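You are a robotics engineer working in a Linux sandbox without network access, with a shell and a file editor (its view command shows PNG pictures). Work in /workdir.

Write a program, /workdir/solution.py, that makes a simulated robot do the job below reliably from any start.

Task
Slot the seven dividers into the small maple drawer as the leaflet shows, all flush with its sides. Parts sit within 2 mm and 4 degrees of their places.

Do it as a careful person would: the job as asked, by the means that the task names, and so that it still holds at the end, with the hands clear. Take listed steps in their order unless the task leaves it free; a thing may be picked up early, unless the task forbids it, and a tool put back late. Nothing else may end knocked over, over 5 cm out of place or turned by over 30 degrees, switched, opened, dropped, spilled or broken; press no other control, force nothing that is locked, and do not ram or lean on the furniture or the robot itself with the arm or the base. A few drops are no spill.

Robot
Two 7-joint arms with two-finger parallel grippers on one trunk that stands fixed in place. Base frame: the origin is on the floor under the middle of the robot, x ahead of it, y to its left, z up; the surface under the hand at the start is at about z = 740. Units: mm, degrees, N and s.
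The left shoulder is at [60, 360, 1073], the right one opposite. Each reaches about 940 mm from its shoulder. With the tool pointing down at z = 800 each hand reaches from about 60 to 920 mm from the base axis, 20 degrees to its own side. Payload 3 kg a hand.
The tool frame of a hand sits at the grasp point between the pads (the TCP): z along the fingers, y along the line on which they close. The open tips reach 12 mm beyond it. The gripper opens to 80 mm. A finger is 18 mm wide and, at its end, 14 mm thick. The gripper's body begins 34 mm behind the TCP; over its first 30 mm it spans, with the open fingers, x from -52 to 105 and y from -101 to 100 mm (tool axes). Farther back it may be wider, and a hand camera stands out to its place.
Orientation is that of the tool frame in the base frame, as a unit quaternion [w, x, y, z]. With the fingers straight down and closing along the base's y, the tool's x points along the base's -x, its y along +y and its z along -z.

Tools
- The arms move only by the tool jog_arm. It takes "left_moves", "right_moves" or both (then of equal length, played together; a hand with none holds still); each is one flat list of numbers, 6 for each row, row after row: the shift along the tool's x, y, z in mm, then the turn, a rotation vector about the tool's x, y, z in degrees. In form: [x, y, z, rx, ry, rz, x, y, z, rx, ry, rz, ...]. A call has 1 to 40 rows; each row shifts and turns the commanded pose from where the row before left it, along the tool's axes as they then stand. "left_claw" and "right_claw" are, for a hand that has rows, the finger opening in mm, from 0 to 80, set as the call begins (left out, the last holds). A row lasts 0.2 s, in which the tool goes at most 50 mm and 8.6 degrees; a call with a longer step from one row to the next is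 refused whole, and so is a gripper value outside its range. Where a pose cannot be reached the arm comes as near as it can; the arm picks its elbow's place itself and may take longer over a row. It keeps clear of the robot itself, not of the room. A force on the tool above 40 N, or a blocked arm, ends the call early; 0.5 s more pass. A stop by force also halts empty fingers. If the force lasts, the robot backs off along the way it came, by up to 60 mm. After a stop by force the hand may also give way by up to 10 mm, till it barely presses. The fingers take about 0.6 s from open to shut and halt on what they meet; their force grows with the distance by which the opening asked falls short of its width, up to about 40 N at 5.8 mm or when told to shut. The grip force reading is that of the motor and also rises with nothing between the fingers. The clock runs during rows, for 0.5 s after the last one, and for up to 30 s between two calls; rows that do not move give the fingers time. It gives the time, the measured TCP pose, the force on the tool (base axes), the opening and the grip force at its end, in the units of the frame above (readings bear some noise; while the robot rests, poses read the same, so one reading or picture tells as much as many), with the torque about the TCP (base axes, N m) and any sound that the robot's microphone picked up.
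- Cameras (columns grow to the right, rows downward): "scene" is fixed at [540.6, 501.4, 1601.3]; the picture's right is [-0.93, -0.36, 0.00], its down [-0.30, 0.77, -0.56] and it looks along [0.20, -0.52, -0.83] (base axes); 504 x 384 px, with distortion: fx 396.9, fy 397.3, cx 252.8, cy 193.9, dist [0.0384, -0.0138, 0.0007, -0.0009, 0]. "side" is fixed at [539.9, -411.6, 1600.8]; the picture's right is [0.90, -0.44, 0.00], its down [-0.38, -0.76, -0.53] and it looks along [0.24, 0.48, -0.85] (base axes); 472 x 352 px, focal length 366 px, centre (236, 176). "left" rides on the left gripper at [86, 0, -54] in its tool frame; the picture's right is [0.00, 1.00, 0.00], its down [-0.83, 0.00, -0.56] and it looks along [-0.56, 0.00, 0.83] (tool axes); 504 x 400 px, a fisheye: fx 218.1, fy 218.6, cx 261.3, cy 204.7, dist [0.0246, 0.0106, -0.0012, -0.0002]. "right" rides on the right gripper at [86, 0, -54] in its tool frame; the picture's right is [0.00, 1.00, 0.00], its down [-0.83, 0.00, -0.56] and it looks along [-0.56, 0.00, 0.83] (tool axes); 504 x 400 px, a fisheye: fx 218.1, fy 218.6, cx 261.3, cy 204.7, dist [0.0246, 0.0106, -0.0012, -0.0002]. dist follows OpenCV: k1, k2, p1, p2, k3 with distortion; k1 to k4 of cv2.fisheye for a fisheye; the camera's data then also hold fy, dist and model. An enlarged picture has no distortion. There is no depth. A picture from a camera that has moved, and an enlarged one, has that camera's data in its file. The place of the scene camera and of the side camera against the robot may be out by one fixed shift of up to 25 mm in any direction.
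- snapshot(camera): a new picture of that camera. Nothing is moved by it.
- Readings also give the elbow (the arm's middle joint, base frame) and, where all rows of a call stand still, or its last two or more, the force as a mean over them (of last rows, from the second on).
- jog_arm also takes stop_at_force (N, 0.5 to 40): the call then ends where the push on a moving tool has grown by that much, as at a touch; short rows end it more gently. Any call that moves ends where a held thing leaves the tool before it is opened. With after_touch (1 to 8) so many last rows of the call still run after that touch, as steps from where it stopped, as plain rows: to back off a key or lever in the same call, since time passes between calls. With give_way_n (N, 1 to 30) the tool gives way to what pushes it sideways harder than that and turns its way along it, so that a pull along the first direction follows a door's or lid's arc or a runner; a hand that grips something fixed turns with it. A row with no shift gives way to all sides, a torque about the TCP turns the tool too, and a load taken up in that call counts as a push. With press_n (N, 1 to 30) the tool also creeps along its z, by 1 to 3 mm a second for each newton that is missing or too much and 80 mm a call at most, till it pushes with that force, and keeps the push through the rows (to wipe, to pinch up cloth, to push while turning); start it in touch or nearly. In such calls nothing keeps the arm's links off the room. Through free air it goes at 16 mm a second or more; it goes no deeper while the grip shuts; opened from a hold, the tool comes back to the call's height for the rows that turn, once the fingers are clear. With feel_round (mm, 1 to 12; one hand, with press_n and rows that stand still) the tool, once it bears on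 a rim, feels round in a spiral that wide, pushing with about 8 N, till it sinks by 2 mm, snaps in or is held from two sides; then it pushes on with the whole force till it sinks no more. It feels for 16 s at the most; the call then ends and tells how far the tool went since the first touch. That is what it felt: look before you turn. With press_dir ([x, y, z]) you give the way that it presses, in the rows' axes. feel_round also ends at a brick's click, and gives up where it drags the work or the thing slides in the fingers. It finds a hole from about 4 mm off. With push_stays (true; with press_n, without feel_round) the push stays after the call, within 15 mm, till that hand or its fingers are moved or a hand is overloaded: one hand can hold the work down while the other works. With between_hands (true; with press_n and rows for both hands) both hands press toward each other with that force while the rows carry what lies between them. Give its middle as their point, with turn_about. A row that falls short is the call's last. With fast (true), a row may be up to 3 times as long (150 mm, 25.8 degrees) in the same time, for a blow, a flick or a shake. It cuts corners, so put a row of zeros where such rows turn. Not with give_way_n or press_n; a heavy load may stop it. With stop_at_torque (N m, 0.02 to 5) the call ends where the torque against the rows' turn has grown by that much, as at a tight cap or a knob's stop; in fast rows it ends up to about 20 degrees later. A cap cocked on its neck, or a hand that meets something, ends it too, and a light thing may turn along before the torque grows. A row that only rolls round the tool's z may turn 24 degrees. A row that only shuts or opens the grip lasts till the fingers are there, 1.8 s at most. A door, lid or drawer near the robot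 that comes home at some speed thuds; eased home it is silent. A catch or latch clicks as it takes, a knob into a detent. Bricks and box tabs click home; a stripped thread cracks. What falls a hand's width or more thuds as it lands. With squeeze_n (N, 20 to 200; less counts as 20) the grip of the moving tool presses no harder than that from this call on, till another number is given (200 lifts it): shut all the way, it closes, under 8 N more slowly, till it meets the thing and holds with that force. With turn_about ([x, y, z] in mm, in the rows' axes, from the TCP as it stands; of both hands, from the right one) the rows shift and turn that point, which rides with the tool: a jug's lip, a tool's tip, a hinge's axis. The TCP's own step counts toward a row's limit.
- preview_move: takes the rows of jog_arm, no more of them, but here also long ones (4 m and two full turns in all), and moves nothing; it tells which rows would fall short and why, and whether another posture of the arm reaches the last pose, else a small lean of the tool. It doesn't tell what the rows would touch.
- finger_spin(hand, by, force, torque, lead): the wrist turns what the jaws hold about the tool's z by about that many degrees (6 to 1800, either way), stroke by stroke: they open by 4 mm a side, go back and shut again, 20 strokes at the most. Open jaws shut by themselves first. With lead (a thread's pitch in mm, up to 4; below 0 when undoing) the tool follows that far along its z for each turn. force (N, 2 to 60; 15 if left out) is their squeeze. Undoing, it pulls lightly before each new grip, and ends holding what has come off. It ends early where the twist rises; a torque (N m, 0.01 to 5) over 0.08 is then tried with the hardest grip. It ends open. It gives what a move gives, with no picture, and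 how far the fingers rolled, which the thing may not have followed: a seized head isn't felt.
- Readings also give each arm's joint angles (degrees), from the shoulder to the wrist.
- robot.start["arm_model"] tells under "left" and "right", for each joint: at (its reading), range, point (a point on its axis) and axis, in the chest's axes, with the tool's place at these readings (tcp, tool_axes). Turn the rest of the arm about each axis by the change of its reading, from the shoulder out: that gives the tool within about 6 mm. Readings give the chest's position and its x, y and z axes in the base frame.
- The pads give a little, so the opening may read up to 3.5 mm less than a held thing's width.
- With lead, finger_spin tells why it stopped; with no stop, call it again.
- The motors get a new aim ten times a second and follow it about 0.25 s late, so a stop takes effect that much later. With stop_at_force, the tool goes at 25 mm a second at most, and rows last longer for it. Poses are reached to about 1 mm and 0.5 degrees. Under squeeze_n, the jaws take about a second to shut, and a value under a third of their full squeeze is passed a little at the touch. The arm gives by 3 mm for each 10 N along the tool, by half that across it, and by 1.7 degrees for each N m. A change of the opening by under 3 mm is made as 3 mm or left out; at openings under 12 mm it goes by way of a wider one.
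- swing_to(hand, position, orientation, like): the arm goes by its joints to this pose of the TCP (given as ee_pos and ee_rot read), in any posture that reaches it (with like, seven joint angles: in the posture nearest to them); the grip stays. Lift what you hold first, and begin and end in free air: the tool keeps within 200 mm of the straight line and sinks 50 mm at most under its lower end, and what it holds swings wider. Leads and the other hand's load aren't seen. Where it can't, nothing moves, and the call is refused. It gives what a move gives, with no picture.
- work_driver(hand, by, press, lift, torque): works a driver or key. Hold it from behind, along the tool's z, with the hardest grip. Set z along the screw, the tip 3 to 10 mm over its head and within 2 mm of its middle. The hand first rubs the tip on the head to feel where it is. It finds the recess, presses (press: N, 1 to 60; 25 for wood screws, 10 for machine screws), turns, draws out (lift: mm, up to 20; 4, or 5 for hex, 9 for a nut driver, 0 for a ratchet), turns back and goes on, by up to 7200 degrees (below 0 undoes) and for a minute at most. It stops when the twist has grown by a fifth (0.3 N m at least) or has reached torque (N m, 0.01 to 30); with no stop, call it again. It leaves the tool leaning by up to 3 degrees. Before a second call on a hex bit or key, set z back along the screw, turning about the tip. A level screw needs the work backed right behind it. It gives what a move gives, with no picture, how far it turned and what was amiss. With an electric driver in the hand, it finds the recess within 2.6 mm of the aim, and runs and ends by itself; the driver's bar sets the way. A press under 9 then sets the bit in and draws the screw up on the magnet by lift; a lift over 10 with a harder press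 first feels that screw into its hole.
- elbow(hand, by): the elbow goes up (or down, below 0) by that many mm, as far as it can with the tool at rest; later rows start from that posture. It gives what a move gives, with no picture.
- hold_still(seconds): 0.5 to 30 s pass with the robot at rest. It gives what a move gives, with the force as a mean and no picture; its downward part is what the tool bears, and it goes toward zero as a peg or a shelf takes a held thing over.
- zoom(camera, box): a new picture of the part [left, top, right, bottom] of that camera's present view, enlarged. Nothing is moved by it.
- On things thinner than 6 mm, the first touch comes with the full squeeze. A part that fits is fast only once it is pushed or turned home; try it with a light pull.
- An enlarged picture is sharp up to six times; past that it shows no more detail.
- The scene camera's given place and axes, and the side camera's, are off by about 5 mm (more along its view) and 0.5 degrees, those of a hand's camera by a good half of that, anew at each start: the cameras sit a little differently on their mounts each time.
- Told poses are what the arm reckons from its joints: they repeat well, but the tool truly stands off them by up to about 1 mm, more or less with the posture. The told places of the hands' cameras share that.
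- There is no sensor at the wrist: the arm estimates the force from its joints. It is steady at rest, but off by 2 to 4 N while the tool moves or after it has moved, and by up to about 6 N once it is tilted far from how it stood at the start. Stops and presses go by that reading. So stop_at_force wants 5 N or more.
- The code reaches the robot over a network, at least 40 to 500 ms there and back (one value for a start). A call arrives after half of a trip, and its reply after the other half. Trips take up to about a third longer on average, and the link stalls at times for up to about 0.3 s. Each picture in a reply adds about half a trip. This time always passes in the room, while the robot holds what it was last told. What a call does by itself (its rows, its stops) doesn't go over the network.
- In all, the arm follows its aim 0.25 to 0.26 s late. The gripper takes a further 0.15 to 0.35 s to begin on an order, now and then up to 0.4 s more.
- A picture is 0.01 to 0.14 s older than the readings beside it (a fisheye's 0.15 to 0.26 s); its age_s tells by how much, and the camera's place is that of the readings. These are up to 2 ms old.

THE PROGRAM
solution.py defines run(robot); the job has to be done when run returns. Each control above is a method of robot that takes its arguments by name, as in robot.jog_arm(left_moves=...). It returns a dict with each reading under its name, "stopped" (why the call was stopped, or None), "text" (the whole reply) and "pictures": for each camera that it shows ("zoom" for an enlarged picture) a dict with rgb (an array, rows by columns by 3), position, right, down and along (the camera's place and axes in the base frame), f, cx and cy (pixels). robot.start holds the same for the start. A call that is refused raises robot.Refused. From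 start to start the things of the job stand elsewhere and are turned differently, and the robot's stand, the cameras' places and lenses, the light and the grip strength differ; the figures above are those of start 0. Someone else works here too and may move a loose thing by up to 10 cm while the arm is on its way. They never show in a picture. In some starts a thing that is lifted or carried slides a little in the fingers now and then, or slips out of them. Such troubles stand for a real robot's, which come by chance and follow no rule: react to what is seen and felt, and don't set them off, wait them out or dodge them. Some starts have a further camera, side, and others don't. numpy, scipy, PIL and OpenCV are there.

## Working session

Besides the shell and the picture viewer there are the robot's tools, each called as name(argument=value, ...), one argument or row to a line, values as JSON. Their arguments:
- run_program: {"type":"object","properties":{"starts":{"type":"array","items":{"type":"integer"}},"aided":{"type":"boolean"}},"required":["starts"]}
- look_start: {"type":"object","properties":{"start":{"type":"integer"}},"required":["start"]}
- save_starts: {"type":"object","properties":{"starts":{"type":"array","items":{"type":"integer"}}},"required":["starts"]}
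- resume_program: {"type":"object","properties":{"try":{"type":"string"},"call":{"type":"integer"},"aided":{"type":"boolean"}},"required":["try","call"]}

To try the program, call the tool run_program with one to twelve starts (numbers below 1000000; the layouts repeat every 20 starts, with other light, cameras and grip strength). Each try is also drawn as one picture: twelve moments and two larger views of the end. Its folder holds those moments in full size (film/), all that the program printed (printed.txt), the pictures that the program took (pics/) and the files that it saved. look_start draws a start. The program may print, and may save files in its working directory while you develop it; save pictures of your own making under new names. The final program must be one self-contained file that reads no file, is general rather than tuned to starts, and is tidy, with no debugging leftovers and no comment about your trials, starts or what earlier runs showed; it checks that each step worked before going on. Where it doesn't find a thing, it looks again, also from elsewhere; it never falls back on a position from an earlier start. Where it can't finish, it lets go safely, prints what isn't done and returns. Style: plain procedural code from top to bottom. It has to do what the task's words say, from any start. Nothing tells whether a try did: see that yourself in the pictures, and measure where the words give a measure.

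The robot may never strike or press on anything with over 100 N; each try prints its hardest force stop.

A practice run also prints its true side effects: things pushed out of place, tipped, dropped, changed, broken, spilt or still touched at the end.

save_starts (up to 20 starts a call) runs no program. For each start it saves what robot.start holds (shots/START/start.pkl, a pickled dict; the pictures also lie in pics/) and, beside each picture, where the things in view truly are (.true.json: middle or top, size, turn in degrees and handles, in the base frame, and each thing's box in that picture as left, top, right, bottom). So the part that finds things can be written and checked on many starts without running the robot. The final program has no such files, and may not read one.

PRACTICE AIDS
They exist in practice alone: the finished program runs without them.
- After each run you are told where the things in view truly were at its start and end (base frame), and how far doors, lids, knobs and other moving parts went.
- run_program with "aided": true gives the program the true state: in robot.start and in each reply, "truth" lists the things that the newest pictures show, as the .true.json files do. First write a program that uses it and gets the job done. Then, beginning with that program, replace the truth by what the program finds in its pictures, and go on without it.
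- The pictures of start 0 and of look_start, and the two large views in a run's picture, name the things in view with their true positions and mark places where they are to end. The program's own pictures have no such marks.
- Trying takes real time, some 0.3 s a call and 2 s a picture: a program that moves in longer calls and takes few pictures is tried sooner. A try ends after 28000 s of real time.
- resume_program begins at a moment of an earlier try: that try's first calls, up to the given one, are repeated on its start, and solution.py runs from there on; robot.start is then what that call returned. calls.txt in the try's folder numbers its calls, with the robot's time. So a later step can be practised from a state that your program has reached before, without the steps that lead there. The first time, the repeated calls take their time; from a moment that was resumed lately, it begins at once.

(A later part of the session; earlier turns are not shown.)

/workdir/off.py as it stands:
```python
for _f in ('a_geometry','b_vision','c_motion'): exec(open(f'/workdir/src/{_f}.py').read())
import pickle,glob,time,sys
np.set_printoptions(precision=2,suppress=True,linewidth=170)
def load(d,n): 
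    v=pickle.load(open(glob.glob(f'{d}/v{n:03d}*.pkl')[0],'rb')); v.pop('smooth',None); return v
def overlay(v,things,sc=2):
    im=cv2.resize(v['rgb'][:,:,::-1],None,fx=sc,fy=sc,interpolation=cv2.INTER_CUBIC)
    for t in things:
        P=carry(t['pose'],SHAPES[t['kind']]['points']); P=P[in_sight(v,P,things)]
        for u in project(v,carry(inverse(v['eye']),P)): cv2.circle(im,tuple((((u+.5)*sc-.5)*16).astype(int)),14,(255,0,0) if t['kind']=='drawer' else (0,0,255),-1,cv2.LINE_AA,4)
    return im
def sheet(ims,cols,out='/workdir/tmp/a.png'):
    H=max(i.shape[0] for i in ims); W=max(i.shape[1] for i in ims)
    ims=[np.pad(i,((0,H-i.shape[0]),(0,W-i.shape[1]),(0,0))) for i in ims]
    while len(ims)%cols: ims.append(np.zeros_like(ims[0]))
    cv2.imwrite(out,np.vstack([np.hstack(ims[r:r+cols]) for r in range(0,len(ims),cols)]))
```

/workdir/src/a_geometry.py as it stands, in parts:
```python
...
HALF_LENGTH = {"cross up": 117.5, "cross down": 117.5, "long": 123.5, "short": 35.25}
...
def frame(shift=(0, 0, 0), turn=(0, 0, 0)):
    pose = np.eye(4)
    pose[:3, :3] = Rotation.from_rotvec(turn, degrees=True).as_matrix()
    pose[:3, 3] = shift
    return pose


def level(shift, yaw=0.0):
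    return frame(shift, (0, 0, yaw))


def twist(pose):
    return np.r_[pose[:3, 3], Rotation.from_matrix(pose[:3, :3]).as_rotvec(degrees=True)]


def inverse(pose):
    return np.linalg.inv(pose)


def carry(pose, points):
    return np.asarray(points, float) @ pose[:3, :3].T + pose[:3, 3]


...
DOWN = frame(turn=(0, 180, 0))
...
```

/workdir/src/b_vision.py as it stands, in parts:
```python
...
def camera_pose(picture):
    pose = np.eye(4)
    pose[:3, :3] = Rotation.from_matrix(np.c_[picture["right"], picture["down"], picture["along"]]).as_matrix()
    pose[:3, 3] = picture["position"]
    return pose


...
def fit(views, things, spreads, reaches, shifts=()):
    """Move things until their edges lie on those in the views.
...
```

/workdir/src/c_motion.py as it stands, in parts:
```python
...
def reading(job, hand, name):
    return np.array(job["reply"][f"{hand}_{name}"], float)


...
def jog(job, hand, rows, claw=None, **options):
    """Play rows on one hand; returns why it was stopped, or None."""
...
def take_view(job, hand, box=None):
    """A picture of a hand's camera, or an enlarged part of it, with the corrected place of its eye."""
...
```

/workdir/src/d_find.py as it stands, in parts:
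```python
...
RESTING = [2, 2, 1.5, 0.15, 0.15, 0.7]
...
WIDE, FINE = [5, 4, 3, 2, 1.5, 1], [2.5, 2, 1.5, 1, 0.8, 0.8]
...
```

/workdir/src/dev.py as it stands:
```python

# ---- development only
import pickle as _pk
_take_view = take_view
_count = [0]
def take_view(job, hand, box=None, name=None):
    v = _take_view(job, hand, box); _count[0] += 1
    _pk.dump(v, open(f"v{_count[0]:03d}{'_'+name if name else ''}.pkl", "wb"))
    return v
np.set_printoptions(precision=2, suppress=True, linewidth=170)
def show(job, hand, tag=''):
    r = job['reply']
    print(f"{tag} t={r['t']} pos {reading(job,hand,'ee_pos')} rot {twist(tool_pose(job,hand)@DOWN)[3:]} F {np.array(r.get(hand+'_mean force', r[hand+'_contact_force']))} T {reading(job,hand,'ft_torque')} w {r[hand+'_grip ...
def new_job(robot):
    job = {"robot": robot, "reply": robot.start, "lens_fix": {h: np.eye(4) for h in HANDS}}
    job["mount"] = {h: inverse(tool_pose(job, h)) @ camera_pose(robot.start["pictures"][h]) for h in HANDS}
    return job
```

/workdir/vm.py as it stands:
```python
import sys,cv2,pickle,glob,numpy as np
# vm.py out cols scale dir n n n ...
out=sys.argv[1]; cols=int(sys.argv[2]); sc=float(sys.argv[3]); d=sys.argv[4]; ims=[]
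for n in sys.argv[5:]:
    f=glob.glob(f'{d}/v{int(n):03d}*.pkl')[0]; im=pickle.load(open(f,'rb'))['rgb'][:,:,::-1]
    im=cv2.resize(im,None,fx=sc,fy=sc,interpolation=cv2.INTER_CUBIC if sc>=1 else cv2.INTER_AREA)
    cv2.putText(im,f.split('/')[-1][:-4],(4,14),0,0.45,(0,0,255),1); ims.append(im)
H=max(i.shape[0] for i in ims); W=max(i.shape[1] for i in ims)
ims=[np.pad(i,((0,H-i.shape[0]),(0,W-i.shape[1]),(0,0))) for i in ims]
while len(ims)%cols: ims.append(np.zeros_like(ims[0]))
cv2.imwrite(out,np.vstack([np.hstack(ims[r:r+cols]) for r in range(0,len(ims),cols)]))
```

```bash
cd /workdir; for r in 003_start16 004_start16 005_start19; do echo == $r; cut -c1-200 runs/$r/printed.txt | head -90; done; cat src/x1.py
```

```text
== 003_start16
right -> [ 560 -300 1050] [559.7, -300.3, 1050.1] None [7.9, -6.2, -1.0, 129.0, -0.1, 57.2, 6.9] []
left -> [ 700  107 1020] [699.7, 107.0, 1020.3] None [21.8, 16.7, -2.7, 115.4, -57.3, 14.4, 71.7] []
leaf0 [322, 151, 406, 235] 4.61 times; it has an f, cx and cy of its own
leaf1 [255, 150, 339, 234] 5.67 times; it has an f, cx and cy of its own
leaf2 [181, 150, 265, 234] 5.64 times; it has an f, cx and cy of its own
leaf3 [115, 151, 199, 235] 4.58 times; it has an f, cx and cy of its own
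left -> [ 600  107 1020] [600.2, 107.7, 1019.9] None [10.1, 11.4, 15.7, 112.2, -3.8, 56.8, 27.5] []
left -> [595 330 900] [595.2, 329.9, 900.0] None [4.2, 12.8, -1.0, 129.9, 0.5, 37.4, 92.7] []
lb_in0 [278, 172, 388, 282] 3.84 times; it has an f, cx and cy of its own
lb_in1 [205, 173, 315, 283] 4.31 times; it has an f, cx and cy of its own
lb_in2 [132, 173, 242, 283] 3.80 times; it has an f, cx and cy of its own
left -> [595 415 950] [594.2, 414.4, 950.3] None [-8.8, 7.4, 3.1, 128.6, -0.9, 43.8, -4.9] []
left -> [595 490 900] [595.3, 490.4, 900.5] None [-21.8, 15.0, 8.1, 126.8, -3.4, 38.7, -101.6] []
lb_out0 [138, 187, 248, 297] 3.80 times; it has an f, cx and cy of its own
lb_out1 [207, 188, 317, 298] 4.23 times; it has an f, cx and cy of its own
lb_out2 [276, 187, 386, 297] 3.79 times; it has an f, cx and cy of its own
left -> [ 560  415 1000] [559.7, 414.9, 999.6] None [-12.7, -2.6, 6.3, 133.0, 0.7, 49.4, -6.5] []
right -> [ 595 -180  900] [595.2, -180.4, 900.6] None [11.1, 16.7, 7.5, 124.1, -3.4, 39.2, -69.1] []
rb_out0 [277, 183, 387, 293] 3.80 times; it has an f, cx and cy of its own
rb_out1 [207, 184, 317, 294] 4.26 times; it has an f, cx and cy of its own
rb_out2 [136, 183, 246, 293] 3.80 times; it has an f, cx and cy of its own
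right -> [ 595 -111  950] [595.2, -111.3, 949.3] None [25.8, 15.5, -1.0, 117.1, 0.4, 47.6, 24.5] []
right -> [595 -30 900] [594.9, -29.5, 900.2] None [42.1, 26.2, -11.0, 109.4, 6.6, 45.0, 117.8] []
rb_in0 [131, 170, 241, 280] 3.80 times; it has an f, cx and cy of its own
rb_in1 [205, 171, 315, 281] 4.32 times; it has an f, cx and cy of its own
rb_in2 [280, 169, 390, 279] 3.83 times; it has an f, cx and cy of its own
== 004_start16
right -> [ 560 -300 1050] [559.7, -300.3, 1050.1] None [7.9, -6.2, -1.0, 129.0, -0.1, 57.2, 6.9] []
left -> [ 600  146 1000] [600.2, 146.3, 1000.0] None [12.1, 10.1, 9.8, 116.7, -2.1, 53.4, 23.0] []
left -> [636. 146. 990.] [636.2, 146.0, 989.6] None [11.8, 16.3, 9.2, 109.6, -3.2, 54.4, 22.4] []
left -> [636. 146. 900.] [635.7, 146.2, 900.1] None [12.5, 23.9, 8.3, 112.9, -4.9, 43.6, 23.6] []
left -> [611.2 175.5 900. ] [611.1, 175.1, 900.5] None [23.1, 19.0, -4.6, 120.4, 2.1, 40.7, 96.9] []
left -> [636. 146. 900.] [636.5, 146.4, 899.4] None [12.8, 23.9, 7.9, 113.0, -4.6, 43.2, 23.6] []
left -> [606. 116. 900.] [605.6, 115.8, 900.2] None [1.3, 23.3, 23.6, 116.1, -12.9, 43.5, -57.4] []
left -> [576. 146. 900.] [575.8, 146.0, 900.6] None [-16.5, 20.2, 39.2, 125.0, -20.0, 40.5, -143.6] []
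left -> [606 146 900] [606.0, 145.8, 899.2] None [-1.2, 21.6, 23.2, 118.8, -12.3, 42.1, -60.3] []
left -> [606 146 900] [606.3, 145.9, 900.2] None [12.6, 20.0, 9.0, 119.2, -4.6, 41.1, 24.3] []
[0, 0, 0, 0, 0, 0] 1 [606.3, 145.9, 900.2] [0.0, 0.003, 1.0, 0.0] [2.0, -0.1, -0.8] [2.12, -0.07, -0.85] 32.1
[0, 0, 0, 0, 0, 0] 1 [606.3, 145.9, 900.2] [0.0, 0.003, 1.0, 0.0] [2.2, 0.0, -0.8] [2.12, -0.1, -0.86] 33.2
[0, 0, 0, 0, 0, 0] 1 [606.3, 145.9, 900.2] [0.0, 0.003, 1.0, 0.0] [2.2, -0.2, -0.7] [2.11, -0.13, -0.82] 34.4
[0, 0.3, 0, 0, 0, 0] 1 [606.3, 145.9, 900.2] [0.0, 0.003, 1.0, 0.0] [2.1, -0.1, -0.8] [2.14, -0.11, -0.81] 35.6
[0, 0.3, 0, 0, 0, 0] 1 [606.3, 145.9, 900.2] [0.0, 0.003, 1.0, 0.0] [2.4, 0.0, -0.9] [2.19, -0.13, -0.83] 36.8
[0, 0.3, 0, 0, 0, 0] 1 [606.6, 147.4, 900.1] [0.0, 0.003, 1.0, 0.0] [1.6, -0.2, -0.1] [1.39, -0.1, -0.1] 38.0
[0, 0.3, 0, 0, 0, 0] 1 [606.6, 147.4, 900.0] [0.0, 0.003, 1.0, 0.0] [1.5, -0.1, 0.1] [1.4, -0.09, -0.09] 39.1
[0, 0.3, 0, 0, 0, 0] 1 [606.6, 147.4, 900.0] [0.0, 0.003, 1.0, 0.0] [1.6, -0.2, -0.2] [1.44, -0.12, -0.11] 40.3
[0, -0.3, 0, 0, 0, 0] 1 [606.6, 147.4, 900.0] [0.0, 0.003, 1.0, 0.0] [1.3, -0.1, 0.0] [1.42, -0.14, -0.11] 41.5
[0, -0.3, 0, 0, 0, 0] 1 [606.6, 147.4, 900.0] [0.0, 0.003, 1.0, 0.0] [1.4, -0.3, -0.4] [1.42, -0.12, -0.15] 42.7
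[0, -0.3, 0, 0, 0, 0] 1 [606.6, 147.4, 900.0] [0.0, 0.003, 1.0, 0.0] [1.6, -0.1, -0.2] [1.42, -0.13, -0.15] 43.9
[0, -0.3, 0, 0, 0, 0] 1 [606.4, 146.5, 900.5] [0.0, 0.003, 1.0, 0.0] [1.6, 0.8, -1.3] [1.61, 0.81, -1.18] 45.1
[0, -0.3, 0, 0, 0, 0] 1 [606.4, 146.5, 900.5] [0.0, 0.003, 1.0, 0.0] [1.6, 0.7, -1.2] [1.59, 0.68, -1.23] 46.3
[0.3, 0, 0, 0, 0, 0] 1 [606.4, 146.5, 900.5] [0.0, 0.003, 1.0, 0.0] [1.5, 0.7, -1.5] [1.57, 0.72, -1.25] 47.5
[0.3, 0, 0, 0, 0, 0] 1 [605.4, 146.0, 900.2] [0.0, 0.003, 1.0, 0.0] [1.3, 0.2, -0.9] [1.45, 0.26, -0.9] 48.6
[0.3, 0, 0, 0, 0, 0] 1 [605.4, 146.0, 900.2] [0.0, 0.003, 1.0, 0.0] [1.4, 0.3, -1.2] [1.5, 0.26, -0.91] 49.8
[0.3, 0, 0, 0, 0, 0] 1 [605.4, 146.0, 900.2] [0.0, 0.003, 1.0, 0.0] [1.5, 0.2, -0.9] [1.48, 0.22, -0.9] 51.0
[-0.3, 0, 0, 0, 0, 0] 1 [605.4, 146.0, 900.2] [0.0, 0.003, 1.0, 0.0] [1.3, 0.4, -0.9] [1.48, 0.17, -0.87] 52.2
[-0.3, 0, 0, 0, 0, 0] 1 [605.4, 146.0, 900.2] [0.0, 0.003, 1.0, 0.0] [1.4, 0.3, -0.8] [1.48, 0.22, -0.86] 53.4
[-0.3, 0, 0, 0, 0, 0] 1 [605.4, 146.0, 900.2] [0.0, 0.003, 1.0, 0.0] [1.6, 0.1, -0.8] [1.49, 0.21, -0.84] 54.5
[-0.3, 0, 0, 0, 0, 0] 1 [606.5, 146.3, 900.4] [0.0, 0.003, 1.0, 0.0] [1.0, 0.1, 0.1] [1.13, 0.19, 0.17] 55.7
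[0, 0, 3, 0, 0, 0] 1 [606.4, 146.4, 897.1] [0.0, 0.003, 1.0, 0.0] [0.8, 0.6, 0.0] [0.82, 0.44, 0.22] 56.9
[0, 0, 3, 0, 0, 0] 1 [606.4, 146.1, 894.3] [0.0, 0.003, 1.0, 0.0] [0.8, 1.0, 0.2] [0.87, 1.1, 0.22] 58.1
[0, 0, 3, 0, 0, 0] 1 [606.4, 146.5, 891.1] [0.0, 0.003, 1.0, 0.0] [1.4, -0.4, 1.2] [1.14, -0.56, 1.02] 59.2
[0, 0, 3, 0, 0, 0] 1 [606.3, 146.4, 888.3] [0.0, 0.003, 1.0, 0.0] [0.7, -0.1, 0.8] [0.78, -0.14, 0.66] 60.4
[0, 0, 3, 0, 0, 0] 1 [606.4, 146.3, 884.8] [0.0, 0.003, 1.0, 0.0] [0.5, 1.0, 0.7] [0.76, 0.78, 0.77] 61.6
[0, 0, -15, 0, 0, 0] 1 [606.2, 146.1, 900.3] [0.0, 0.003, 1.0, 0.0] [2.1, -0.5, -1.7] [1.52, -0.5, -1.52] 62.8
[0, 0, 15, 0, 0, 0] 1 [606.3, 146.1, 885.2] [0.0, 0.003, 1.0, 0.0] [1.5, 0.5, 0.3] [1.41, 0.53, 0.46] 64.0
[0, 0, -15, 0, 0, 0] 1 [606.3, 145.9, 900.3] [0.0, 0.003, 1.0, 0.0] [2.0, 0.4, -2.1] [1.57, 0.52, -2.08] 65.2
[0, 0, 0, 0, 0, 0.2] 1 [606.3, 145.9, 900.2] [0.0, 0.003, 1.0, 0.0] [2.0, 0.5, -2.2] [1.86, 0.44, -2.21] 66.3
[0, 0, 0, 0, 0, 0.2] 1 [606.3, 145.9, 900.2] [0.0, 0.003, 1.0, 0.0] [1.8, 0.4, -2.4] [1.85, 0.47, -2.24] 67.5
[0, 0, 0, 0, 0, 0.2] 1 [606.4, 145.9, 900.2] [0.0, 0.007, 1.0, 0.0] [0.7, 0.9, -2.1] [1.03, 0.8, -1.98] 68.7
[0, 0, 0, 0, 0, 0.2] 1 [606.4, 145.9, 900.2] [0.0, 0.007, 1.0, 0.0] [1.0, 0.8, -2.0] [1.04, 0.82, -1.98] 69.9
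[0, 0, 0, 0, 0, -0.2] 1 [606.3, 145.9, 900.2] [0.0, 0.007, 1.0, 0.0] [0.8, 0.8, -1.8] [1.02, 0.86, -1.99] 71.0
[0, 0, 0, 0, 0, -0.2] 1 [606.4, 145.9, 900.2] [0.0, 0.007, 1.0, 0.0] [1.2, 0.8, -2.0] [1.03, 0.84, -2.01] 72.2
[0, 0, 0, 0, 0, -0.2] 1 [606.4, 145.9, 900.2] [0.0, 0.003, 1.0, 0.0] [1.0, 0.8, -1.7] [0.88, 0.67, -1.72] 73.4
[0, 0, 0, 0, 0, -0.2] 1 [606.4, 145.9, 900.2] [0.0, 0.003, 1.0, 0.0] [1.0, 0.7, -1.8] [0.94, 0.63, -1.71] 74.6
{'stopped': None, 'text': 'left hand would fall short: row 1 (row 1: the arm is stretched; short by 73.0 mm and 0.0 degrees; no clear posture reaches the last pose from here)', 'left hand would fall s
== 005_start19
cal t=5.6 pos [ 624.4 -129.6 1000.5] rot [ 0. -0.  0.] F [0.31 0.67 0.02] T [ 0.   -0.05 -0.17] w 80.0 g 0.1 stop None
cal t=9.3 pos [ 624.2 -130.6  929.9] rot [-0.25 -0.   79.86] F [0.62 3.56 3.41] T [-0.29 -0.14  0.07] w 80.0 g 0.0 stop None
cal t=13.2 pos [ 584.7 -131.4  930.2] rot [  0.16  -0.16 160.42] F [ 0.89  2.04 -0.88] T [-0.34  0.12 -0.13] w 80.0 g 0.0 stop None
cal t=21.1 pos [ 624.3 -130.7  929.6] rot [  0.12  -0.12 -80.34] F [-0.79  2.95  1.21] T [-0.24 -0.12 -0.21] w 80.0 g 0.1 stop None
cal t=25.6 pos [ 584.8 -130.7  930.9] rot [  0.23 -24.71  -0.  ] F [1.04 2.82 1.27] T [-0.47 -0.01 -0.29] w 80.0 g 0.1 stop None
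cal t=28.5 pos [ 604.2 -130.6  929.3] rot [-0.12 19.81 -0.35] F [-0.79  2.9   2.72] T [-0.39 -0.19 -0.21] w 80.0 g 0.1 stop None
[[ 0.56  0.86 -1.53  0.06  0.    0.42]
 [ 0.89  1.39 -0.68  0.42 -0.04  0.22]
 [-0.04  1.15 -0.86  0.73 -0.12  0.01]
 [ 0.35  0.08 -0.86 -0.31 -0.1  -0.07]
 [ 0.2   0.15 -0.98  0.07 -0.08 -0.05]
 [-0.27  0.18 -0.67  0.28 -0.01 -0.03]
 [ 0.11  0.37 -0.67  0.09 -0.03 -0.07]
 [ 0.36 -0.07 -1.01  0.05  0.07 -0.35]
 [ 0.27 -0.28 -0.69 -0.35 -0.09  0.  ]
 [ 0.32  0.13 -0.09 -0.01  0.01 -0.  ]
 [-0.07 -0.1  -0.15 -0.01 -0.   -0.  ]
 [-0.06  0.15 -0.01 -0.01 -0.01 -0.01]
 [ 0.04 -0.04  0.12 -0.01  0.    0.  ]
 [-0.3   0.06  0.11 -0.01 -0.01  0.  ]
 [ 0.07 -0.19  0.02  0.03  0.    0.01]] [np.float64(0.86), np.float64(0.72), np.float64(0.74), np.float64(0.74), np.float64(0.76), np.float64(0.68), np.float64(0.77), np.float64(0.81)] [625.04  -9.75 
cal t=35.6 pos [ 624.2  109.3 1000. ] rot [ 0. -0.  0.] F [ 0.25  0.64 -0.23] T [0.01 0.23 0.08] w 80.0 g 0.1 stop None
cal t=39.4 pos [624.4 109.  930. ] rot [ -0.     0.12 -79.86] F [ 0.62  0.45 -0.45] T [-0.01  0.15  0.01] w 80.0 g 0.0 stop None
cal t=43.3 pos [584.7 109.8 929.6] rot [   0.33   -0.16 -160.08] F [0.23 0.33 0.75] T [ 0.05  0.1  -0.05] w 80.0 g 0.0 stop None
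cal t=51.2 pos [624.1 109.5 930. ] rot [ 0.    0.37 79.61] F [ 0.71  1.5  -0.86] T [-0.2   0.15  0.06] w 80.0 g 0.0 stop None
cal t=55.7 pos [585.  109.2 929.6] rot [  0.23 -24.96  -0.  ] F [-1.86  2.28 -0.86] T [-0.07 -0.1   0.03] w 80.0 g 0.1 stop None
cal t=58.6 pos [604.1 110.1 930.4] rot [-0.   19.92 -0.12] F [-2.2  -1.25 -0.06] T [ 0.03 -0.25  0.15] w 80.0 g 0.2 stop None
[[ 0.2   0.27 -0.73 -0.45  0.08  0.62]
 [ 0.24 -0.87 -1.2   1.26  0.31  0.47]
 [ 0.58 -0.78  0.23  0.59  0.05  0.46]
 [ 2.8  -0.75  0.04 -1.81  0.03  0.53]
 [ 1.14  0.33  0.9  -1.14  0.08  0.56]
 [-1.65 -1.71  1.67 -1.    0.01  0.65]
 [ 3.31  0.56 -0.6  -0.01 -0.01 -0.13]
 [ 3.41 -0.59 -0.62 -0.45  0.02  0.17]
 [-1.42  0.09  0.46 -0.11  0.39 -0.18]
 [ 0.    0.19 -0.54 -0.01 -0.    0.  ]
 [-0.08 -0.38 -0.03  0.05 -0.02  0.02]
 [ 0.13 -0.06  0.28 -0.02  0.01  0.03]
 [-0.01 -0.01 -0.16  0.01  0.   -0.03]
 [-0.21  0.22  0.03 -0.04 -0.03 -0.  ]
 [ 0.17  0.06  0.43  0.01  0.05 -0.02]] [np.float64(0.33), np.float64(0.39), np.float64(0.4), np.float64(0.48), np.float64(0.48), np.float64(0.33), np.float64(0.22), np.float64(0.44)] [625.23  -9.48 8
above t=67.4 pos [573.6 201.6 852.6] rot [ 0.23 -0.23 -6.19] F [ 0.95  1.34 -0.64] T [-0.13  0.06 -0.02] w 35.8 g 0.0 stop None
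part [ 0.1  -0.08  0.81 -0.   -0.05 -0.16] 0.34 [0.46 0.09 0.62 0.61 0.19 0.09]
at t=70.3 pos [572.2 201.5 794.3] rot [-0.11  0.23 -6.65] F [ 0.4  0.5 -0.6] T [-0.1   0.13  0.03] w 35.8 g 0.1 stop None
[ 0.11  0.21 -0.38  0.13  0.22  0.19]
shut t=73.1 pos [572.1 201.6 794.2] rot [-0.11  0.23 -6.65] F [-0.11  0.3  -0.73] T [-0.06  0.08  0.03] w 8.9 g 20.9 stop None
up t=75.4 pos [572.  201.4 818.2] rot [-0.11  0.23 -6.65] F [ 0.5 -1.  -1.5] T [ 0.11  0.11 -0.04] w 8.9 g 21.1 stop None
up t=76.9 pos [572.1 202.  893.7] rot [-0.11  0.23 -6.65] F [ 0.78  0.44 -1.59] T [-0.09  0.25  0.04] w 8.9 g 20.9 stop None
hover t=81.8 pos [677.3  -7.6 854.4] rot [ -0.    -0.38 -87.73] F [ 0.56  0.34 -1.61] T [0.02 0.18 0.  ] w 8.9 g 20.6 stop None
obs t=86.1 pos [ 455.1 -140.4  930.7] rot [ 0.12 -0.   30.02] F [0.19 2.29 0.75] T [-0.35 -0.2  -0.18] w 80.0 g 0.0 stop None
down t=91.8 pos [677.2  -7.4 854. ] rot [ -0.13  -0.25 -87.73] F [ 0.12  0.68 -0.48] T [-0.07  0.18  0.  ] w 8.9 g 20.3 stop None
down t=93.2 pos [677.1  -7.3 852.7] rot [ -0.13  -0.25 -87.73] F [ 0.41  0.95 -0.55] T [-0.08  0.18  0.01] w 8.9 g 21.1 stop None
down t=94.5 pos [677.   -7.3 851.5] rot [ -0.13  -0.25 -87.73] F [ 0.31  0.81 -0.11] T [-0.09  0.18  0.01] w 8.9 g 21.2 stop None
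down t=95.9 pos [677.   -7.6 851. ] rot [  0.13  -0.13 -87.73] F [ 0.18 -0.02  1.19] T [ 0.04  0.17 -0.02] w 8.9 g 21.2 stop None
down t=97.2 pos [677.3  -7.9 850.7] rot [  0.13  -0.25 -87.73] F [ 0.31 -0.62  2.35] T [ 0.    0.19 -0.02] w 8.9 g 21.1 stop None
down t=98.5 pos [677.3  -8.  850.7] rot [  0.13  -0.25 -87.73] F [-0.4   0.19  4.98] T [-0.02  0.21 -0.01] w 8.9 g 21.2 stop None
down t=99.9 pos [677.2  -8.  850.6] rot [  0.13  -0.25 -87.73] F [ 0.35 -1.13  5.8 ] T [0.02 0.17 0.01] w 8.9 g 21.0 stop None
down t=101.2 pos [677.2  -8.  850.6] rot [  0.13  -0.38 -87.73] F [ 0.47 -1.47  5.91] T [0.02 0.17 0.02] w 8.9 g 20.4 stop None
def run(robot):
    job = new_job(robot)
    T = robot.start['truth']
    d = [t for t in T if 'maple' in t['name']][0]
    drawer = {'kind':'drawer','pose':level((*d['centre'][:2],804), d['yaw']+90)@frame((21.5,0,0))}
    things=[drawer]
    for t in T:
        if t['name'].endswith('divider'):
            k=t['name'].split()[0]
            if k=='cross': k+=' up' if t['tilt']==0 else ' down'
            things.append({'kind':k,'pose':level((*t['centre'][:2],801),t['yaw'])})
    c=drawer['pose'][:3,3]
    move(job,'right',level((450,-480,1000))@DOWN)
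    for h in ('right','left'):
        s=SIDE[h]; views=[]
        for yaw,off,z,tilt in ((0,(0,120*s),1000,0),(-80*s,(0,120*s),930,0),(-160*s,(-40,120*s),930,0),(80*s,(0,120*s),930,0),(0,(-40,120*s),930,-25),(0,(-20,120*s),930,20)):
            move(job,h,level((c[0]+off[0],c[1]+off[1],z),yaw)@frame(turn=(0,tilt,0))@DOWN,rest=2); show(job,h,'cal')
            views.append(take_view(job,h,name='cal'+h))
        tot=fit(views,things,[[5,5,3,.2,.2,2]]+[[3,3,1.5,1,.2,1]]*7,[6,5,4,3,3,2,2,1.5,1,1],[(views,[3,3,3,.3,.3,.3])]+[([v],[.2,.2,.2,.03,.03,.03]) for v in views])
        print(tot,[round(t['match'],2) for t in things],twist(drawer['pose']))
        job['lens_fix'][h]=frame(tot[8,:3],tot[8,3:])
        move(job,h,level((450,480*s,1000))@DOWN)
    h='left'; part=[t for t in things if t['kind']=='cross up'][0]
    grip=level(part['pose'][:3,3],heading(part['pose']))@frame((0,0,-6))@DOWN
    move(job,h,raised(grip,60),claw=36,rest=2); show(job,h,'above')
    v=take_view(job,h,name='above'); z=take_view(job,h,[150,20,370,240],name='abovez')
    old=part['pose']; fit([v,z],[part]+[t for t in things if t is not part],[[3,3,1,1,.2,1]],[3,2,1.5,1,1]); print('part',twist(inverse(old)@part['pose']),part['match'],part['doubt'])
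    grip=level(part['pose'][:3,3],heading(part['pose']))@frame((0,0,-6))@DOWN
    move(job,h,raised(grip,10),grip,step=20); show(job,h,'at'); print(twist(inverse(grip)@tool_pose(job,h)))
    v=take_view(job,h,name='at')
    jog(job,h,[STILL]*6,claw=0); show(job,h,'shut')
    v=take_view(job,h,name='shut')
    move(job,h,raised(tool_pose(job,h),25),step=8); show(job,h,'up')
    move(job,h,raised(tool_pose(job,h),75),rest=2); show(job,h,'up')
    v=take_view(job,h,name='held'); z=take_view(job,h,[150,5,370,225],name='heldz'); z=take_view(job,h,[190,170,330,310],name='heldz2')
    place=drawer['pose']@level((CROSS_X,0,0),-90)
    goal=place@frame((0,0,-6+55+4))@DOWN
    move(job,h,raised(goal,35),goal,rest=2); show(job,h,'hover')
    v=take_view(job,h,name='hover'); z=take_view(job,h,[150,5,370,225],name='hoverz'); z=take_view(job,h,[190,170,330,310],name='hoverz2')
    move(job,'right',level((c[0]-170,c[1]-130,930),30)@DOWN,rest=2); show(job,'right','obs')
    v=take_view(job,'right',name='obs')
    for e in (-110,0,110):
        u=project(v,carry(inverse(v['eye'])@place,[[e,0,25]]))[0]; take_view(job,'right',[*(u-40),*(u+40)],name='obsz')
    _pk.dump((things,job['lens_fix'],job['mount']),open('state.pkl','wb'))
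    move(job,'right',level((450,-480,1000))@DOWN)
    for i in range(8):
        jog(job,h,[[0,0,1,0,0,0]]+[STILL]*2); show(job,h,'down')
    v=take_view(job,h,name='low')
```

```bash
cd /workdir; python - <<'E'
from off import *
import json
v=load('runs/006_start19',14); o=load('runs/006_start19',17)
np.set_printoptions(precision=5)
for x in (v,o):
    m=inverse(x['tool'])@camera_pose(x); print(twist(m), twist(inverse(camera_pose(x))@x['eye']))
print({k:(val if k not in('rgb','grippers','eye','tool') else None) for k,val in v.items()})
print(json.dumps(json.load(open('shots/19/pics/000_scene.true.json'))['things'][:3]))
E
```

```text
[ 86.5      -0.7     -54.7     -26.85594 -26.78093  87.03945] [-3.11079  2.03399  6.80729 -0.2879  -0.19996  0.02123]
[ 85.8       0.      -53.4     -26.8075  -26.81185  87.05902] [ 0.26422 -0.31789 -0.51517 -0.39493 -0.04915 -0.17791]
{'position': array([673.2,  76.9, 909.3]), 'right': array([0.9995, 0.0301, 0.0013]), 'down': array([ 0.0241, -0.8253,  0.5643]), 'along': array([ 0.018 , -0.564 , -0.8256]), 'f': 218.1, 'cx': 261.3, 'cy': 204.7, 'fy': 218.6, 'dist': array([ 0.0246,  0.0106, -0.0012, -0.0002]), 'model': 'fisheye', 'age_s': 0.223, 'rgb': None, 'hand': 'left', 'eye': None, 'tool': None, 'grippers': None}
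[{"name": "small maple drawer", "centre": [603.0, -11.0, 782.0], "size": [280.0, 307.0, 84.0], "yaw": -89.0, "tilt": 0, "foot_top_z": [740.0, 824.0], "box": [203, 145, 361, 294]}, {"name": "cross divider", "centre": [571.0, 201.0, 773.0], "size": [235.0, 9.0, 55.0], "yaw": -7.0, "tilt": 0, "foot_top_z": [746.0, 801.0], "box": [265, 126, 344, 175]}, {"name": "long divider", "centre": [578.0, 256.0, 773.0], "size": [247.0, 9.0, 55.0], "yaw": -7.0, "tilt": 0, "foot_top_z": [746.0, 801.0], "box": [273, 114, 356, 162]}]
```

```bash
cd /workdir; cat > src/x3.py <<'E'
def resume_job(robot):
    job={"robot":robot,"reply":robot.start,"table":740}
    job["mount"]={'left':frame((86.5,-.7,-54.7),(-26.85594,-26.78093,87.03945)),'right':frame((85.8,0,-53.4),(-26.8075,-26.81185,87.05902))}
    job["lens_fix"]={'left':frame((-3.11079,2.03399,6.80729),(-.2879,-.19996,.02123)),'right':frame((.26422,-.31789,-.51517),(-.39493,-.04915,-.17791))}
    job['drawer']={'kind':'drawer','pose':frame((624.59,-10.31,803.94),(-0.06,-0.14,1.4))}
    return job
def gaps(place,part):
    rel=inverse(place)@part['pose']; L=HALF_LENGTH[part['kind']]
    e=carry(rel,[[-L,0,-55],[L,0,-55]]); return f"x {e[:,0].mean():.2f} y {e[0,1]:.2f} {e[1,1]:.2f} z {e[0,2]:.2f} {e[1,2]:.2f} roll {twist(rel)[3]:.2f}"
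def look(job,h,part,seat,tag,zoom=False):
    v=take_view(job,h,name=tag); V=[v]+([take_view(job,h,[165,5,355,195]),take_view(job,h,[175,170,345,340])] if zoom else [])
    part['pose']=v['tool']@DOWN@part['inhand']
    fit(V,[part,job['drawer']],[[2,.5,2,.05,2,.3],RESTING],FINE)
    part['inhand']=inverse(v['tool']@DOWN)@part['pose']; place=job['drawer']['pose']@seat
    r=job['reply']; R=place[:3,:3].T
    print(f"{tag:8s} t={r['t']} inhand {twist(part['inhand'])} m {part['match']:.2f} | {gaps(place,part)} | tool {twist(inverse(place)@v['tool']@DOWN)} | F {R@reading(job,h,'contact_force')} T {R@reading(job,h,'ft_torque')} | dr {twist(job['drawer']['pose'])[[0,1,2,5]]} {r['stopped']}")
    return v['tool'],place
def path(job,h,part,tool,place,spots,**o):
    poses=[tool]+[place@frame((x,y,z+55))@inverse(part['inhand'])@DOWN for x,y,z in spots]
    return jog(job,h,[twist(inverse(a)@b).tolist() for a,b in zip(poses,poses[1:])],**o)
def run(robot):
    job=resume_job(robot); h='left'; seat=level((51,0,0),-90)
    part={'kind':'cross up','inhand':frame((-0.68,-0.46,5.58),(0,-.25,-.1))}
    tool,place=look(job,h,part,seat,'hover',True)
    tool,place=look(job,h,part,seat,'hover')
    # one end on the rim
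    for d in (0,1,2,3,5):
        path(job,h,part,tool,place,[(8,0,4),(8,0,4),(8,0,2),(8,0,1),(8,0,-d/2)]+[(8,0,-d)]*3)
        tool,place=look(job,h,part,seat,f'one{d}')
        path(job,h,part,tool,place,[(8,0,4)]*3)
        tool,place=look(job,h,part,seat,f'up')
    rng=np.random.default_rng(0)
    for k,(ex,ey) in enumerate([(0,0),(.8,.6),(-.8,-.6),(0,1),(1,-.3)]):
        path(job,h,part,tool,place,[(0,0,6),(0,0,6),(0,0,3),(0,0,3)])
        tool,place=look(job,h,part,seat,f'try{k}')
        a=np.radians(np.arange(1,25)*30); r=np.minimum(1.6,np.minimum(a,a[-1]-a)*1.1)
        path(job,h,part,tool,place,[(ex,ey,1.5),(ex,ey,0),(ex,ey,-1),(ex,ey,-2)]+[(ex+x,ey+y,-2) for x,y in zip(r*np.cos(a),r*np.sin(a))]+[(ex,ey,-3.5),(ex,ey,-5),(ex,ey,-5),(ex,ey,-5)])
        tool,place=look(job,h,part,seat,f'dith{k}')
E
cat src/a_geometry.py src/b_vision.py src/c_motion.py src/d_find.py src/dev.py src/x3.py > solution.py
```

```text
(no output)
```

resume_program(
  try="006_start19",
  call=33,
)

```text
start 19: the program ran to its end; ended at 148 s after 44 calls; force stops 0; side effects: div cross1 is still touched; picture: runs/007_start19/film.png
truly, at the start (base frame, mm): small maple drawer middle [603.0, -11.0, 782.0], turned -89.0 degrees; cross divider middle [571.0, 201.0, 773.0], turned -7.0 degrees; long divider middle [578.0, 256.0, 773.0], turned -7.0 degrees; long divider middle [595.0, -265.0, 773.0], turned 0.0 degrees; cross divider middle [595.0, -210.0, 773.0], turned 0.0 degrees; short divider middle [525.0, 318.0, 773.0], turned -7.0 degrees; short divider middle [535.0, -320.0, 773.0], turned 0.0 degrees; short divider middle [655.0, -320.0, 773.0], turned 0.0 degrees; left divider board middle [578.0, 256.0, 751.0], turned -97.0 degrees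; right divider board middle [595.0, -265.0, 751.0], turned -90.0 degrees; drawer leaflet middle [873.0, 0.0, 873.0], turned -90.0 degrees
truly, at the end (base frame, mm): small maple drawer middle [603.0, -10.0, 782.0], turned -88.0 degrees; cross divider middle [675.0, -8.0, 827.0], turned -89.0 degrees; long divider middle [578.0, 256.0, 773.0], turned -7.0 degrees; long divider middle [595.0, -265.0, 773.0], turned 0.0 degrees; cross divider middle [595.0, -210.0, 773.0], turned 0.0 degrees; short divider middle [525.0, 318.0, 773.0], turned -7.0 degrees; short divider middle [535.0, -320.0, 773.0], turned 0.0 degrees; short divider middle [655.0, -320.0, 773.0], turned 0.0 degrees; drawer leaflet middle [873.0, 0.0, 873.0], turned -90.0 degrees; right divider board middle [595.0, -265.0, 751.0], turned -90.0 degrees; left divider board middle [578.0, 256.0, 751.0], turned -97.0 degrees
 dr [624.67 -10.21 803.72   1.36] None
try0     t=101.0 inhand [-1.39 -0.4   4.6  -0.   -2.96 -0.07] m 0.87 | x -0.04 y -0.04 0.72 z 3.75 2.40 roll -0.17 | tool [ 1.4   0.9  53.4  -0.17  3.29  0.25] | F [ 0.31  0.49 -1.3 ] T [-0.01 -0.07  0.01] | dr [624.48 -10.19 803.89   1.34] None
dith0    t=108.6 inhand [-1.57 -0.44  4.71 -0.01 -3.1  -0.01] m 0.85 | x 0.21 y 0.29 -0.56 z -5.41 -4.12 roll 0.06 | tool [ 1.25  0.25 45.46  0.07  2.79 -0.2 ] | F [-0.71 -0.29 -1.6 ] T [-0.06 -0.1   0.12] | dr [624.73 -10.14 803.96   1.37] None
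try1     t=110.6 inhand [-1.46 -0.44  4.59 -0.01 -3.17 -0.01] m 0.86 | x 0.16 y -0.68 -0.32 z 2.24 2.66 roll -0.07 | tool [ 1.28  0.01 52.79 -0.07  3.07  0.1 ] | F [ 0.58 -0.72 -1.1 ] T [ 0.01 -0.    0.03] | dr [624.66 -10.24 804.13   1.35] None
dith1    t=118.3 inhand [-1.55 -0.42  4.71 -0.01 -3.55  0.01] m 0.86 | x 2.09 y 0.70 0.63 z -5.26 -3.20 roll 0.15 | tool [ 2.9   0.96 45.99  0.15  3.05 -0.02] | F [ 0.69 -0.52  0.  ] T [ 0.02 -0.11  0.02] | dr [624.9   -9.67 803.83   1.41] None
try2     t=120.3 inhand [-1.43 -0.44  4.49 -0.01 -3.57 -0.02] m 0.86 | x -0.26 y -0.25 -0.57 z 1.97 1.79 roll -0.12 | tool [ 0.93  0.14 52.31 -0.11  3.62 -0.06] | F [-0.69  0.51 -2.6 ] T [-0.05 -0.02 -0.02] | dr [624.66  -9.49 804.01   1.4 ] None
dith2    t=128.0 inhand [-1.58 -0.41  4.51 -0.   -3.79 -0.12] m 0.85 | x -0.26 y 0.20 -0.65 z -4.88 -4.16 roll -0.12 | tool [ 0.86  0.28 45.88 -0.11  3.62 -0.09] | F [-1.49  0.64 -1.4 ] T [-0.14 -0.16  0.02] | dr [624.83  -9.7  803.95   1.47] None
try3     t=130.0 inhand [-1.5  -0.42  4.36 -0.   -3.85 -0.11] m 0.83 | x -0.39 y 0.24 -0.46 z 2.90 3.07 roll 0.33 | tool [ 0.77  0.01 53.54  0.34  3.81 -0.05] | F [-0.05 -1.9  -0.2 ] T [ 0.15  0.02 -0.01] | dr [624.69  -9.65 803.82   1.46] None
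dith3    t=137.6 inhand [-1.79 -0.44  4.58 -0.01 -4.12 -0.04] m 0.82 | x 0.93 y 0.27 1.67 z -5.05 -3.38 roll -0.06 | tool [ 2.03  1.47 46.1  -0.07  3.71  0.37] | F [ 0.17 -1.2   0.  ] T [ 0.01 -0.12  0.04] | dr [624.96  -9.54 804.03   1.45] None
try4     t=139.6 inhand [-1.7  -0.45  4.54 -0.01 -4.27 -0.05] m 0.85 | x -0.31 y 0.63 0.34 z 2.15 2.42 roll -0.15 | tool [ 0.99  1.07 52.63 -0.14  4.2  -0.02] | F [ 0.41  0.29 -1.9 ] T [-0.16  0.06 -0.06] | dr [624.76  -9.57 803.86   1.44] None
dith4    t=147.2 inhand [-1.82 -0.44  4.51 -0.   -4.31 -0.22] m 0.83 | x 0.35 y -0.48 -0.79 z -4.84 -4.08 roll 0.02 | tool [ 1.66 -0.21 45.92  0.02  4.12  0.14] | F [-1.99  0.55 -1.3 ] T [-0.02 -0.17 -0.04] | dr [624.69  -9.51 803.89   1.45] None
```

```bash
cd /workdir; cut -c1-260 runs/007_start19/printed.txt | head -14; python vm.py tmp/a.png 4 0.9 runs/007_start19 4 13 16 18
```

```text
hover    t=74.6 inhand [-0.73 -0.41  5.76  0.   -0.2  -0.11] m 0.91 | x 0.09 y 0.09 0.84 z 0.91 1.73 roll -0.09 | tool [ 0.62  0.96 50.56 -0.09 -0.01  0.29] | F [ 1.09 -0.13 -2.  ] T [-0.08  0.19  0.03] | dr [624.76 -10.08 803.98   1.42] None
hover    t=74.6 inhand [-0.91 -0.47  5.76  0.   -0.19 -0.11] m 0.82 | x -0.17 y 0.07 1.00 z 0.97 2.01 roll -0.08 | tool [ 0.51  1.08 50.73 -0.08 -0.07  0.34] | F [ 1.1  -0.13 -2.  ] T [-0.08  0.19  0.03] | dr [624.63 -10.1  803.92   1.37] None
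one0     t=78.8 inhand [-0.83 -0.49  5.71  0.   -0.31 -0.11] m 0.90 | x 8.45 y 0.74 -0.13 z -0.76 0.37 roll -0.27 | tool [ 9.02  1.02 49.1  -0.27  0.03 -0.1 ] | F [-0.39  0.51 -0.1 ] T [-0.06 -0.19 -0.05] | dr [624.49 -10.03 804.1    1.35] None
up       t=80.6 inhand [-0.79 -0.5   5.68  0.   -0.33 -0.12] m 0.89 | x 7.94 y -1.25 -0.08 z 4.92 3.30 roll -0.03 | tool [ 9.04 -0.14 53.41 -0.03  0.72  0.4 ] | F [-0.51 -0.39 -0.8 ] T [-0.   -0.07 -0.2 ] | dr [624.73 -10.2  804.04   1.37] None
one1     t=83.3 inhand [-0.94 -0.49  5.8   0.   -0.52 -0.15] m 0.89 | x 8.09 y 1.13 0.05 z -1.79 0.49 roll 0.19 | tool [ 8.5   0.91 48.55  0.19 -0.04 -0.11] | F [-0.51 -0.59  0.6 ] T [ 0.05 -0.23 -0.02] | dr [624.65 -10.11 804.03   1.38] None
up       t=85.2 inhand [-0.82 -0.47  5.73  0.   -0.58 -0.13] m 0.88 | x 7.92 y -0.82 -0.33 z 3.53 2.65 roll -0.21 | tool [ 8.87  0.08 52.34 -0.21  0.79  0.25] | F [-0.12 -0.8  -1.4 ] T [-0.04  0.01 -0.03] | dr [624.84 -10.01 804.08   1.37] None
one2     t=87.9 inhand [-1.02 -0.47  5.83  0.   -0.67 -0.16] m 0.90 | x 8.35 y 0.18 0.46 z -2.36 0.41 roll 0.03 | tool [ 8.72  0.78 48.19  0.02 -0.01  0.23] | F [-1.62 -0.86  1.9 ] T [-0.08 -0.22  0.  ] | dr [624.65 -10.1  804.11   1.38] None
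up       t=89.8 inhand [-0.99 -0.49  5.82  0.   -0.74 -0.18] m 0.90 | x 7.60 y -0.09 0.34 z 4.41 2.71 roll 0.03 | tool [ 8.86  0.59 52.72  0.03  1.16  0.28] | F [-0.62 -0.79 -1.2 ] T [-0.02 -0.04 -0.03] | dr [624.59 -10.14 803.86   1.37] None
one3     t=92.6 inhand [-1.25 -0.48  5.82  0.   -1.82 -0.19] m 0.86 | x 9.28 y 0.95 -1.02 z -5.27 0.40 roll 0.25 | tool [ 9.16  0.23 46.72  0.25  0.43 -0.28] | F [-1.43 -1.16  0.4 ] T [-0.   -0.2  -0.01] | dr [624.61 -10.06 803.93   1.39] None
up       t=94.4 inhand [-1.28 -0.45  5.82  0.   -1.93 -0.18] m 0.85 | x 7.98 y -0.52 -0.20 z 3.52 3.20 roll 0.04 | tool [ 9.12  0.06 52.5   0.04  2.01  0.26] | F [-0.71 -0.58 -0.6 ] T [-0.07 -0.08 -0.03] | dr [624.77 -10.18 803.84   1.37] None
one5     t=97.2 inhand [-1.45 -0.44  4.66 -0.   -2.97 -0.12] m 0.88 | x 8.64 y 0.59 1.04 z -8.39 -3.02 roll 0.01 | tool [ 8.7   1.26 44.59  0.    1.66  0.23] | F [-0.19  0.41  1.  ] T [-0.13 -0.15  0.01] | dr [624.51 -10.03 803.83   1.38] None
up       t=99.0 inhand [-1.35 -0.43  4.61 -0.   -3.13 -0.1 ] m 0.85 | x 7.85 y -0.79 -0.19 z 3.65 3.03 roll -0.16 | tool [ 9.08  0.09 53.65 -0.16  3.28  0.24] | F [-0.01 -0.2  -1.8 ] T [ 0.02 -0.05 -0.08] | dr [624.67 -10.21 803.72   1.36] None
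try0     t=101.0 inhand [-1.39 -0.4   4.6  -0.   -2.96 -0.07] m 0.87 | x -0.04 y -0.04 0.72 z 3.75 2.40 roll -0.17 | tool [ 1.4   0.9  53.4  -0.17  3.29  0.25] | F [ 0.31  0.49 -1.3 ] T [-0.01 -0.07  0.01] | dr [624.48 -10.19 803.89   1.34] None
dith0    t=108.6 inhand [-1.57 -0.44  4.71 -0.01 -3.1  -0.01] m 0.85 | x 0.21 y 0.29 -0.56 z -5.41 -4.12 roll 0.06 | tool [ 1.25  0.25 45.46  0.07  2.79 -0.2 ] | F [-0.71 -0.29 -1.6 ] T [-0.06 -0.1   0.12] | dr [624.73 -10.14 803.96   1.37] None
```

View /workdir/tmp/a.png

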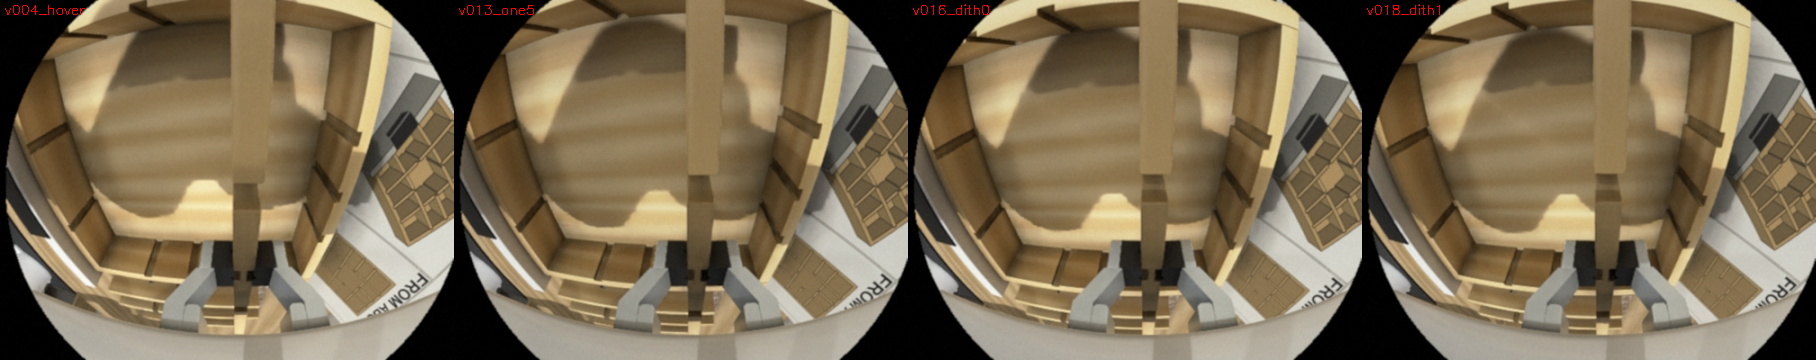

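```bash
cd /workdir; python - <<'E'
s=open('src/x3.py').read()
head=s[:s.index('def look')]
open('src/xr.py','w').write(head)
E
cat > src/x4.py <<'E'
def look(job,h,part,seat,tag,zoom=False):
    v=take_view(job,h,name=tag); V=[v]+([take_view(job,h,[165,5,355,195]),take_view(job,h,[175,170,345,340])] if zoom else [])
    part['pose']=v['tool']@DOWN@part['inhand']
    fit(V,[job['drawer'],part],[RESTING],WIDE[2:])
    tries=[]
    for p in (-4,-2,0,2,4):
        t={'kind':part['kind'],'pose':v['tool']@DOWN@frame(turn=(0,p,0))@part['inhand']}
        fit(V,[t],[[.3,.3,.08,.02,2,.2]],FINE); tries.append(t)
    best=max(tries,key=lambda t:t['match']); part.update(best)
    part['inhand']=inverse(v['tool']@DOWN)@part['pose']; place=job['drawer']['pose']@seat
    r=job['reply']; R=place[:3,:3].T
    print(f"{tag:8s} t={r['t']} inhand {twist(part['inhand'])} m {part['match']:.2f} | {gaps(place,part)} | F {R@reading(job,h,'contact_force')} T {R@reading(job,h,'ft_torque')} | dr {twist(job['drawer']['pose'])[[0,1,2,5]]} {r['stopped']}")
    return v['tool'],place
def path(job,h,part,tool,place,spots,**o):
    poses=[tool]+[place@frame((x,y,z),(r,0,0))@frame((0,0,55))@inverse(part['inhand'])@DOWN for x,y,z,r in spots]
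    return jog(job,h,[twist(inverse(a)@b).tolist() for a,b in zip(poses,poses[1:])],**o)
def run(robot):
    job=resume_job(robot); h='left'; seat=level((51,0,0),-90)
    part={'kind':'cross up','inhand':frame((-0.68,-0.46,5.7),(0,-.25,-.1))}
    tool,place=look(job,h,part,seat,'hover',True)
    A=1.8; R=6
    for k,(ex,ey) in enumerate([(0,0),(0,0),(.8,.8),(-.8,-.8),(.8,-.8),(-.8,.8),(0,1.5),(1.5,0),(0,-1.5),(-1.5,0)]):
        path(job,h,part,tool,place,[(0,0,5,0),(0,0,6,3),(A,A,7,R),(A,A,5,R),(A,A,3,R),(A,A,3,R)])
        tool,place=look(job,h,part,seat,f'try{k}')
        S=[(A,A,1.5,R),(A,A,0,R),(A,A,-1.4,R),(A,A,-1.4,R),(A/3,A,-1.5,R),(-A/3,A,-1.5,R),(-A,A,-1.6,R),(-A,A,-1.6,R),(-A/2,A,-1.8,R),(0,A,-1.9,R),
           (0,A/3,-2,R),(0,-A/3,-2,R),(0,-A,-2.2,R),(0,-A,-2.2,R),(0,-A,-3.2,R),(0,-A*.8,-4,R/2),(0,-A*.5,-5,0),(0,0,-6.5,0),(0,0,-8,0),(0,0,-8,0),(0,0,-8,0)]
        path(job,h,part,tool,place,[(x+ex,y+ey,z,r) for x,y,z,r in S])
        tool,place=look(job,h,part,seat,f'in{k}')
        if k==1:
            path(job,h,part,tool,place,[(0,0,-z,0) for z in np.linspace(10,27,6)]+[(0,0,-27,0)]*2); tool,place=look(job,h,part,seat,f'half')
            path(job,h,part,tool,place,[(0,0,-z,0) for z in np.linspace(29,52,8)]+[(0,0,-52,0)]*2); tool,place=look(job,h,part,seat,f'deep')
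            path(job,h,part,tool,place,[(0,0,-z,0) for z in np.linspace(53,57,4)]+[(0,0,-57,0)]*2); tool,place=look(job,h,part,seat,f'floor')
            path(job,h,part,tool,place,[(0,0,-z,0) for z in np.linspace(50,8,8)]+[(0,0,-8,0)]*2); tool,place=look(job,h,part,seat,f'back')
E
cat src/a_geometry.py src/b_vision.py src/c_motion.py src/d_find.py src/dev.py src/xr.py src/x4.py > solution.py
```

```text
(no output)
```

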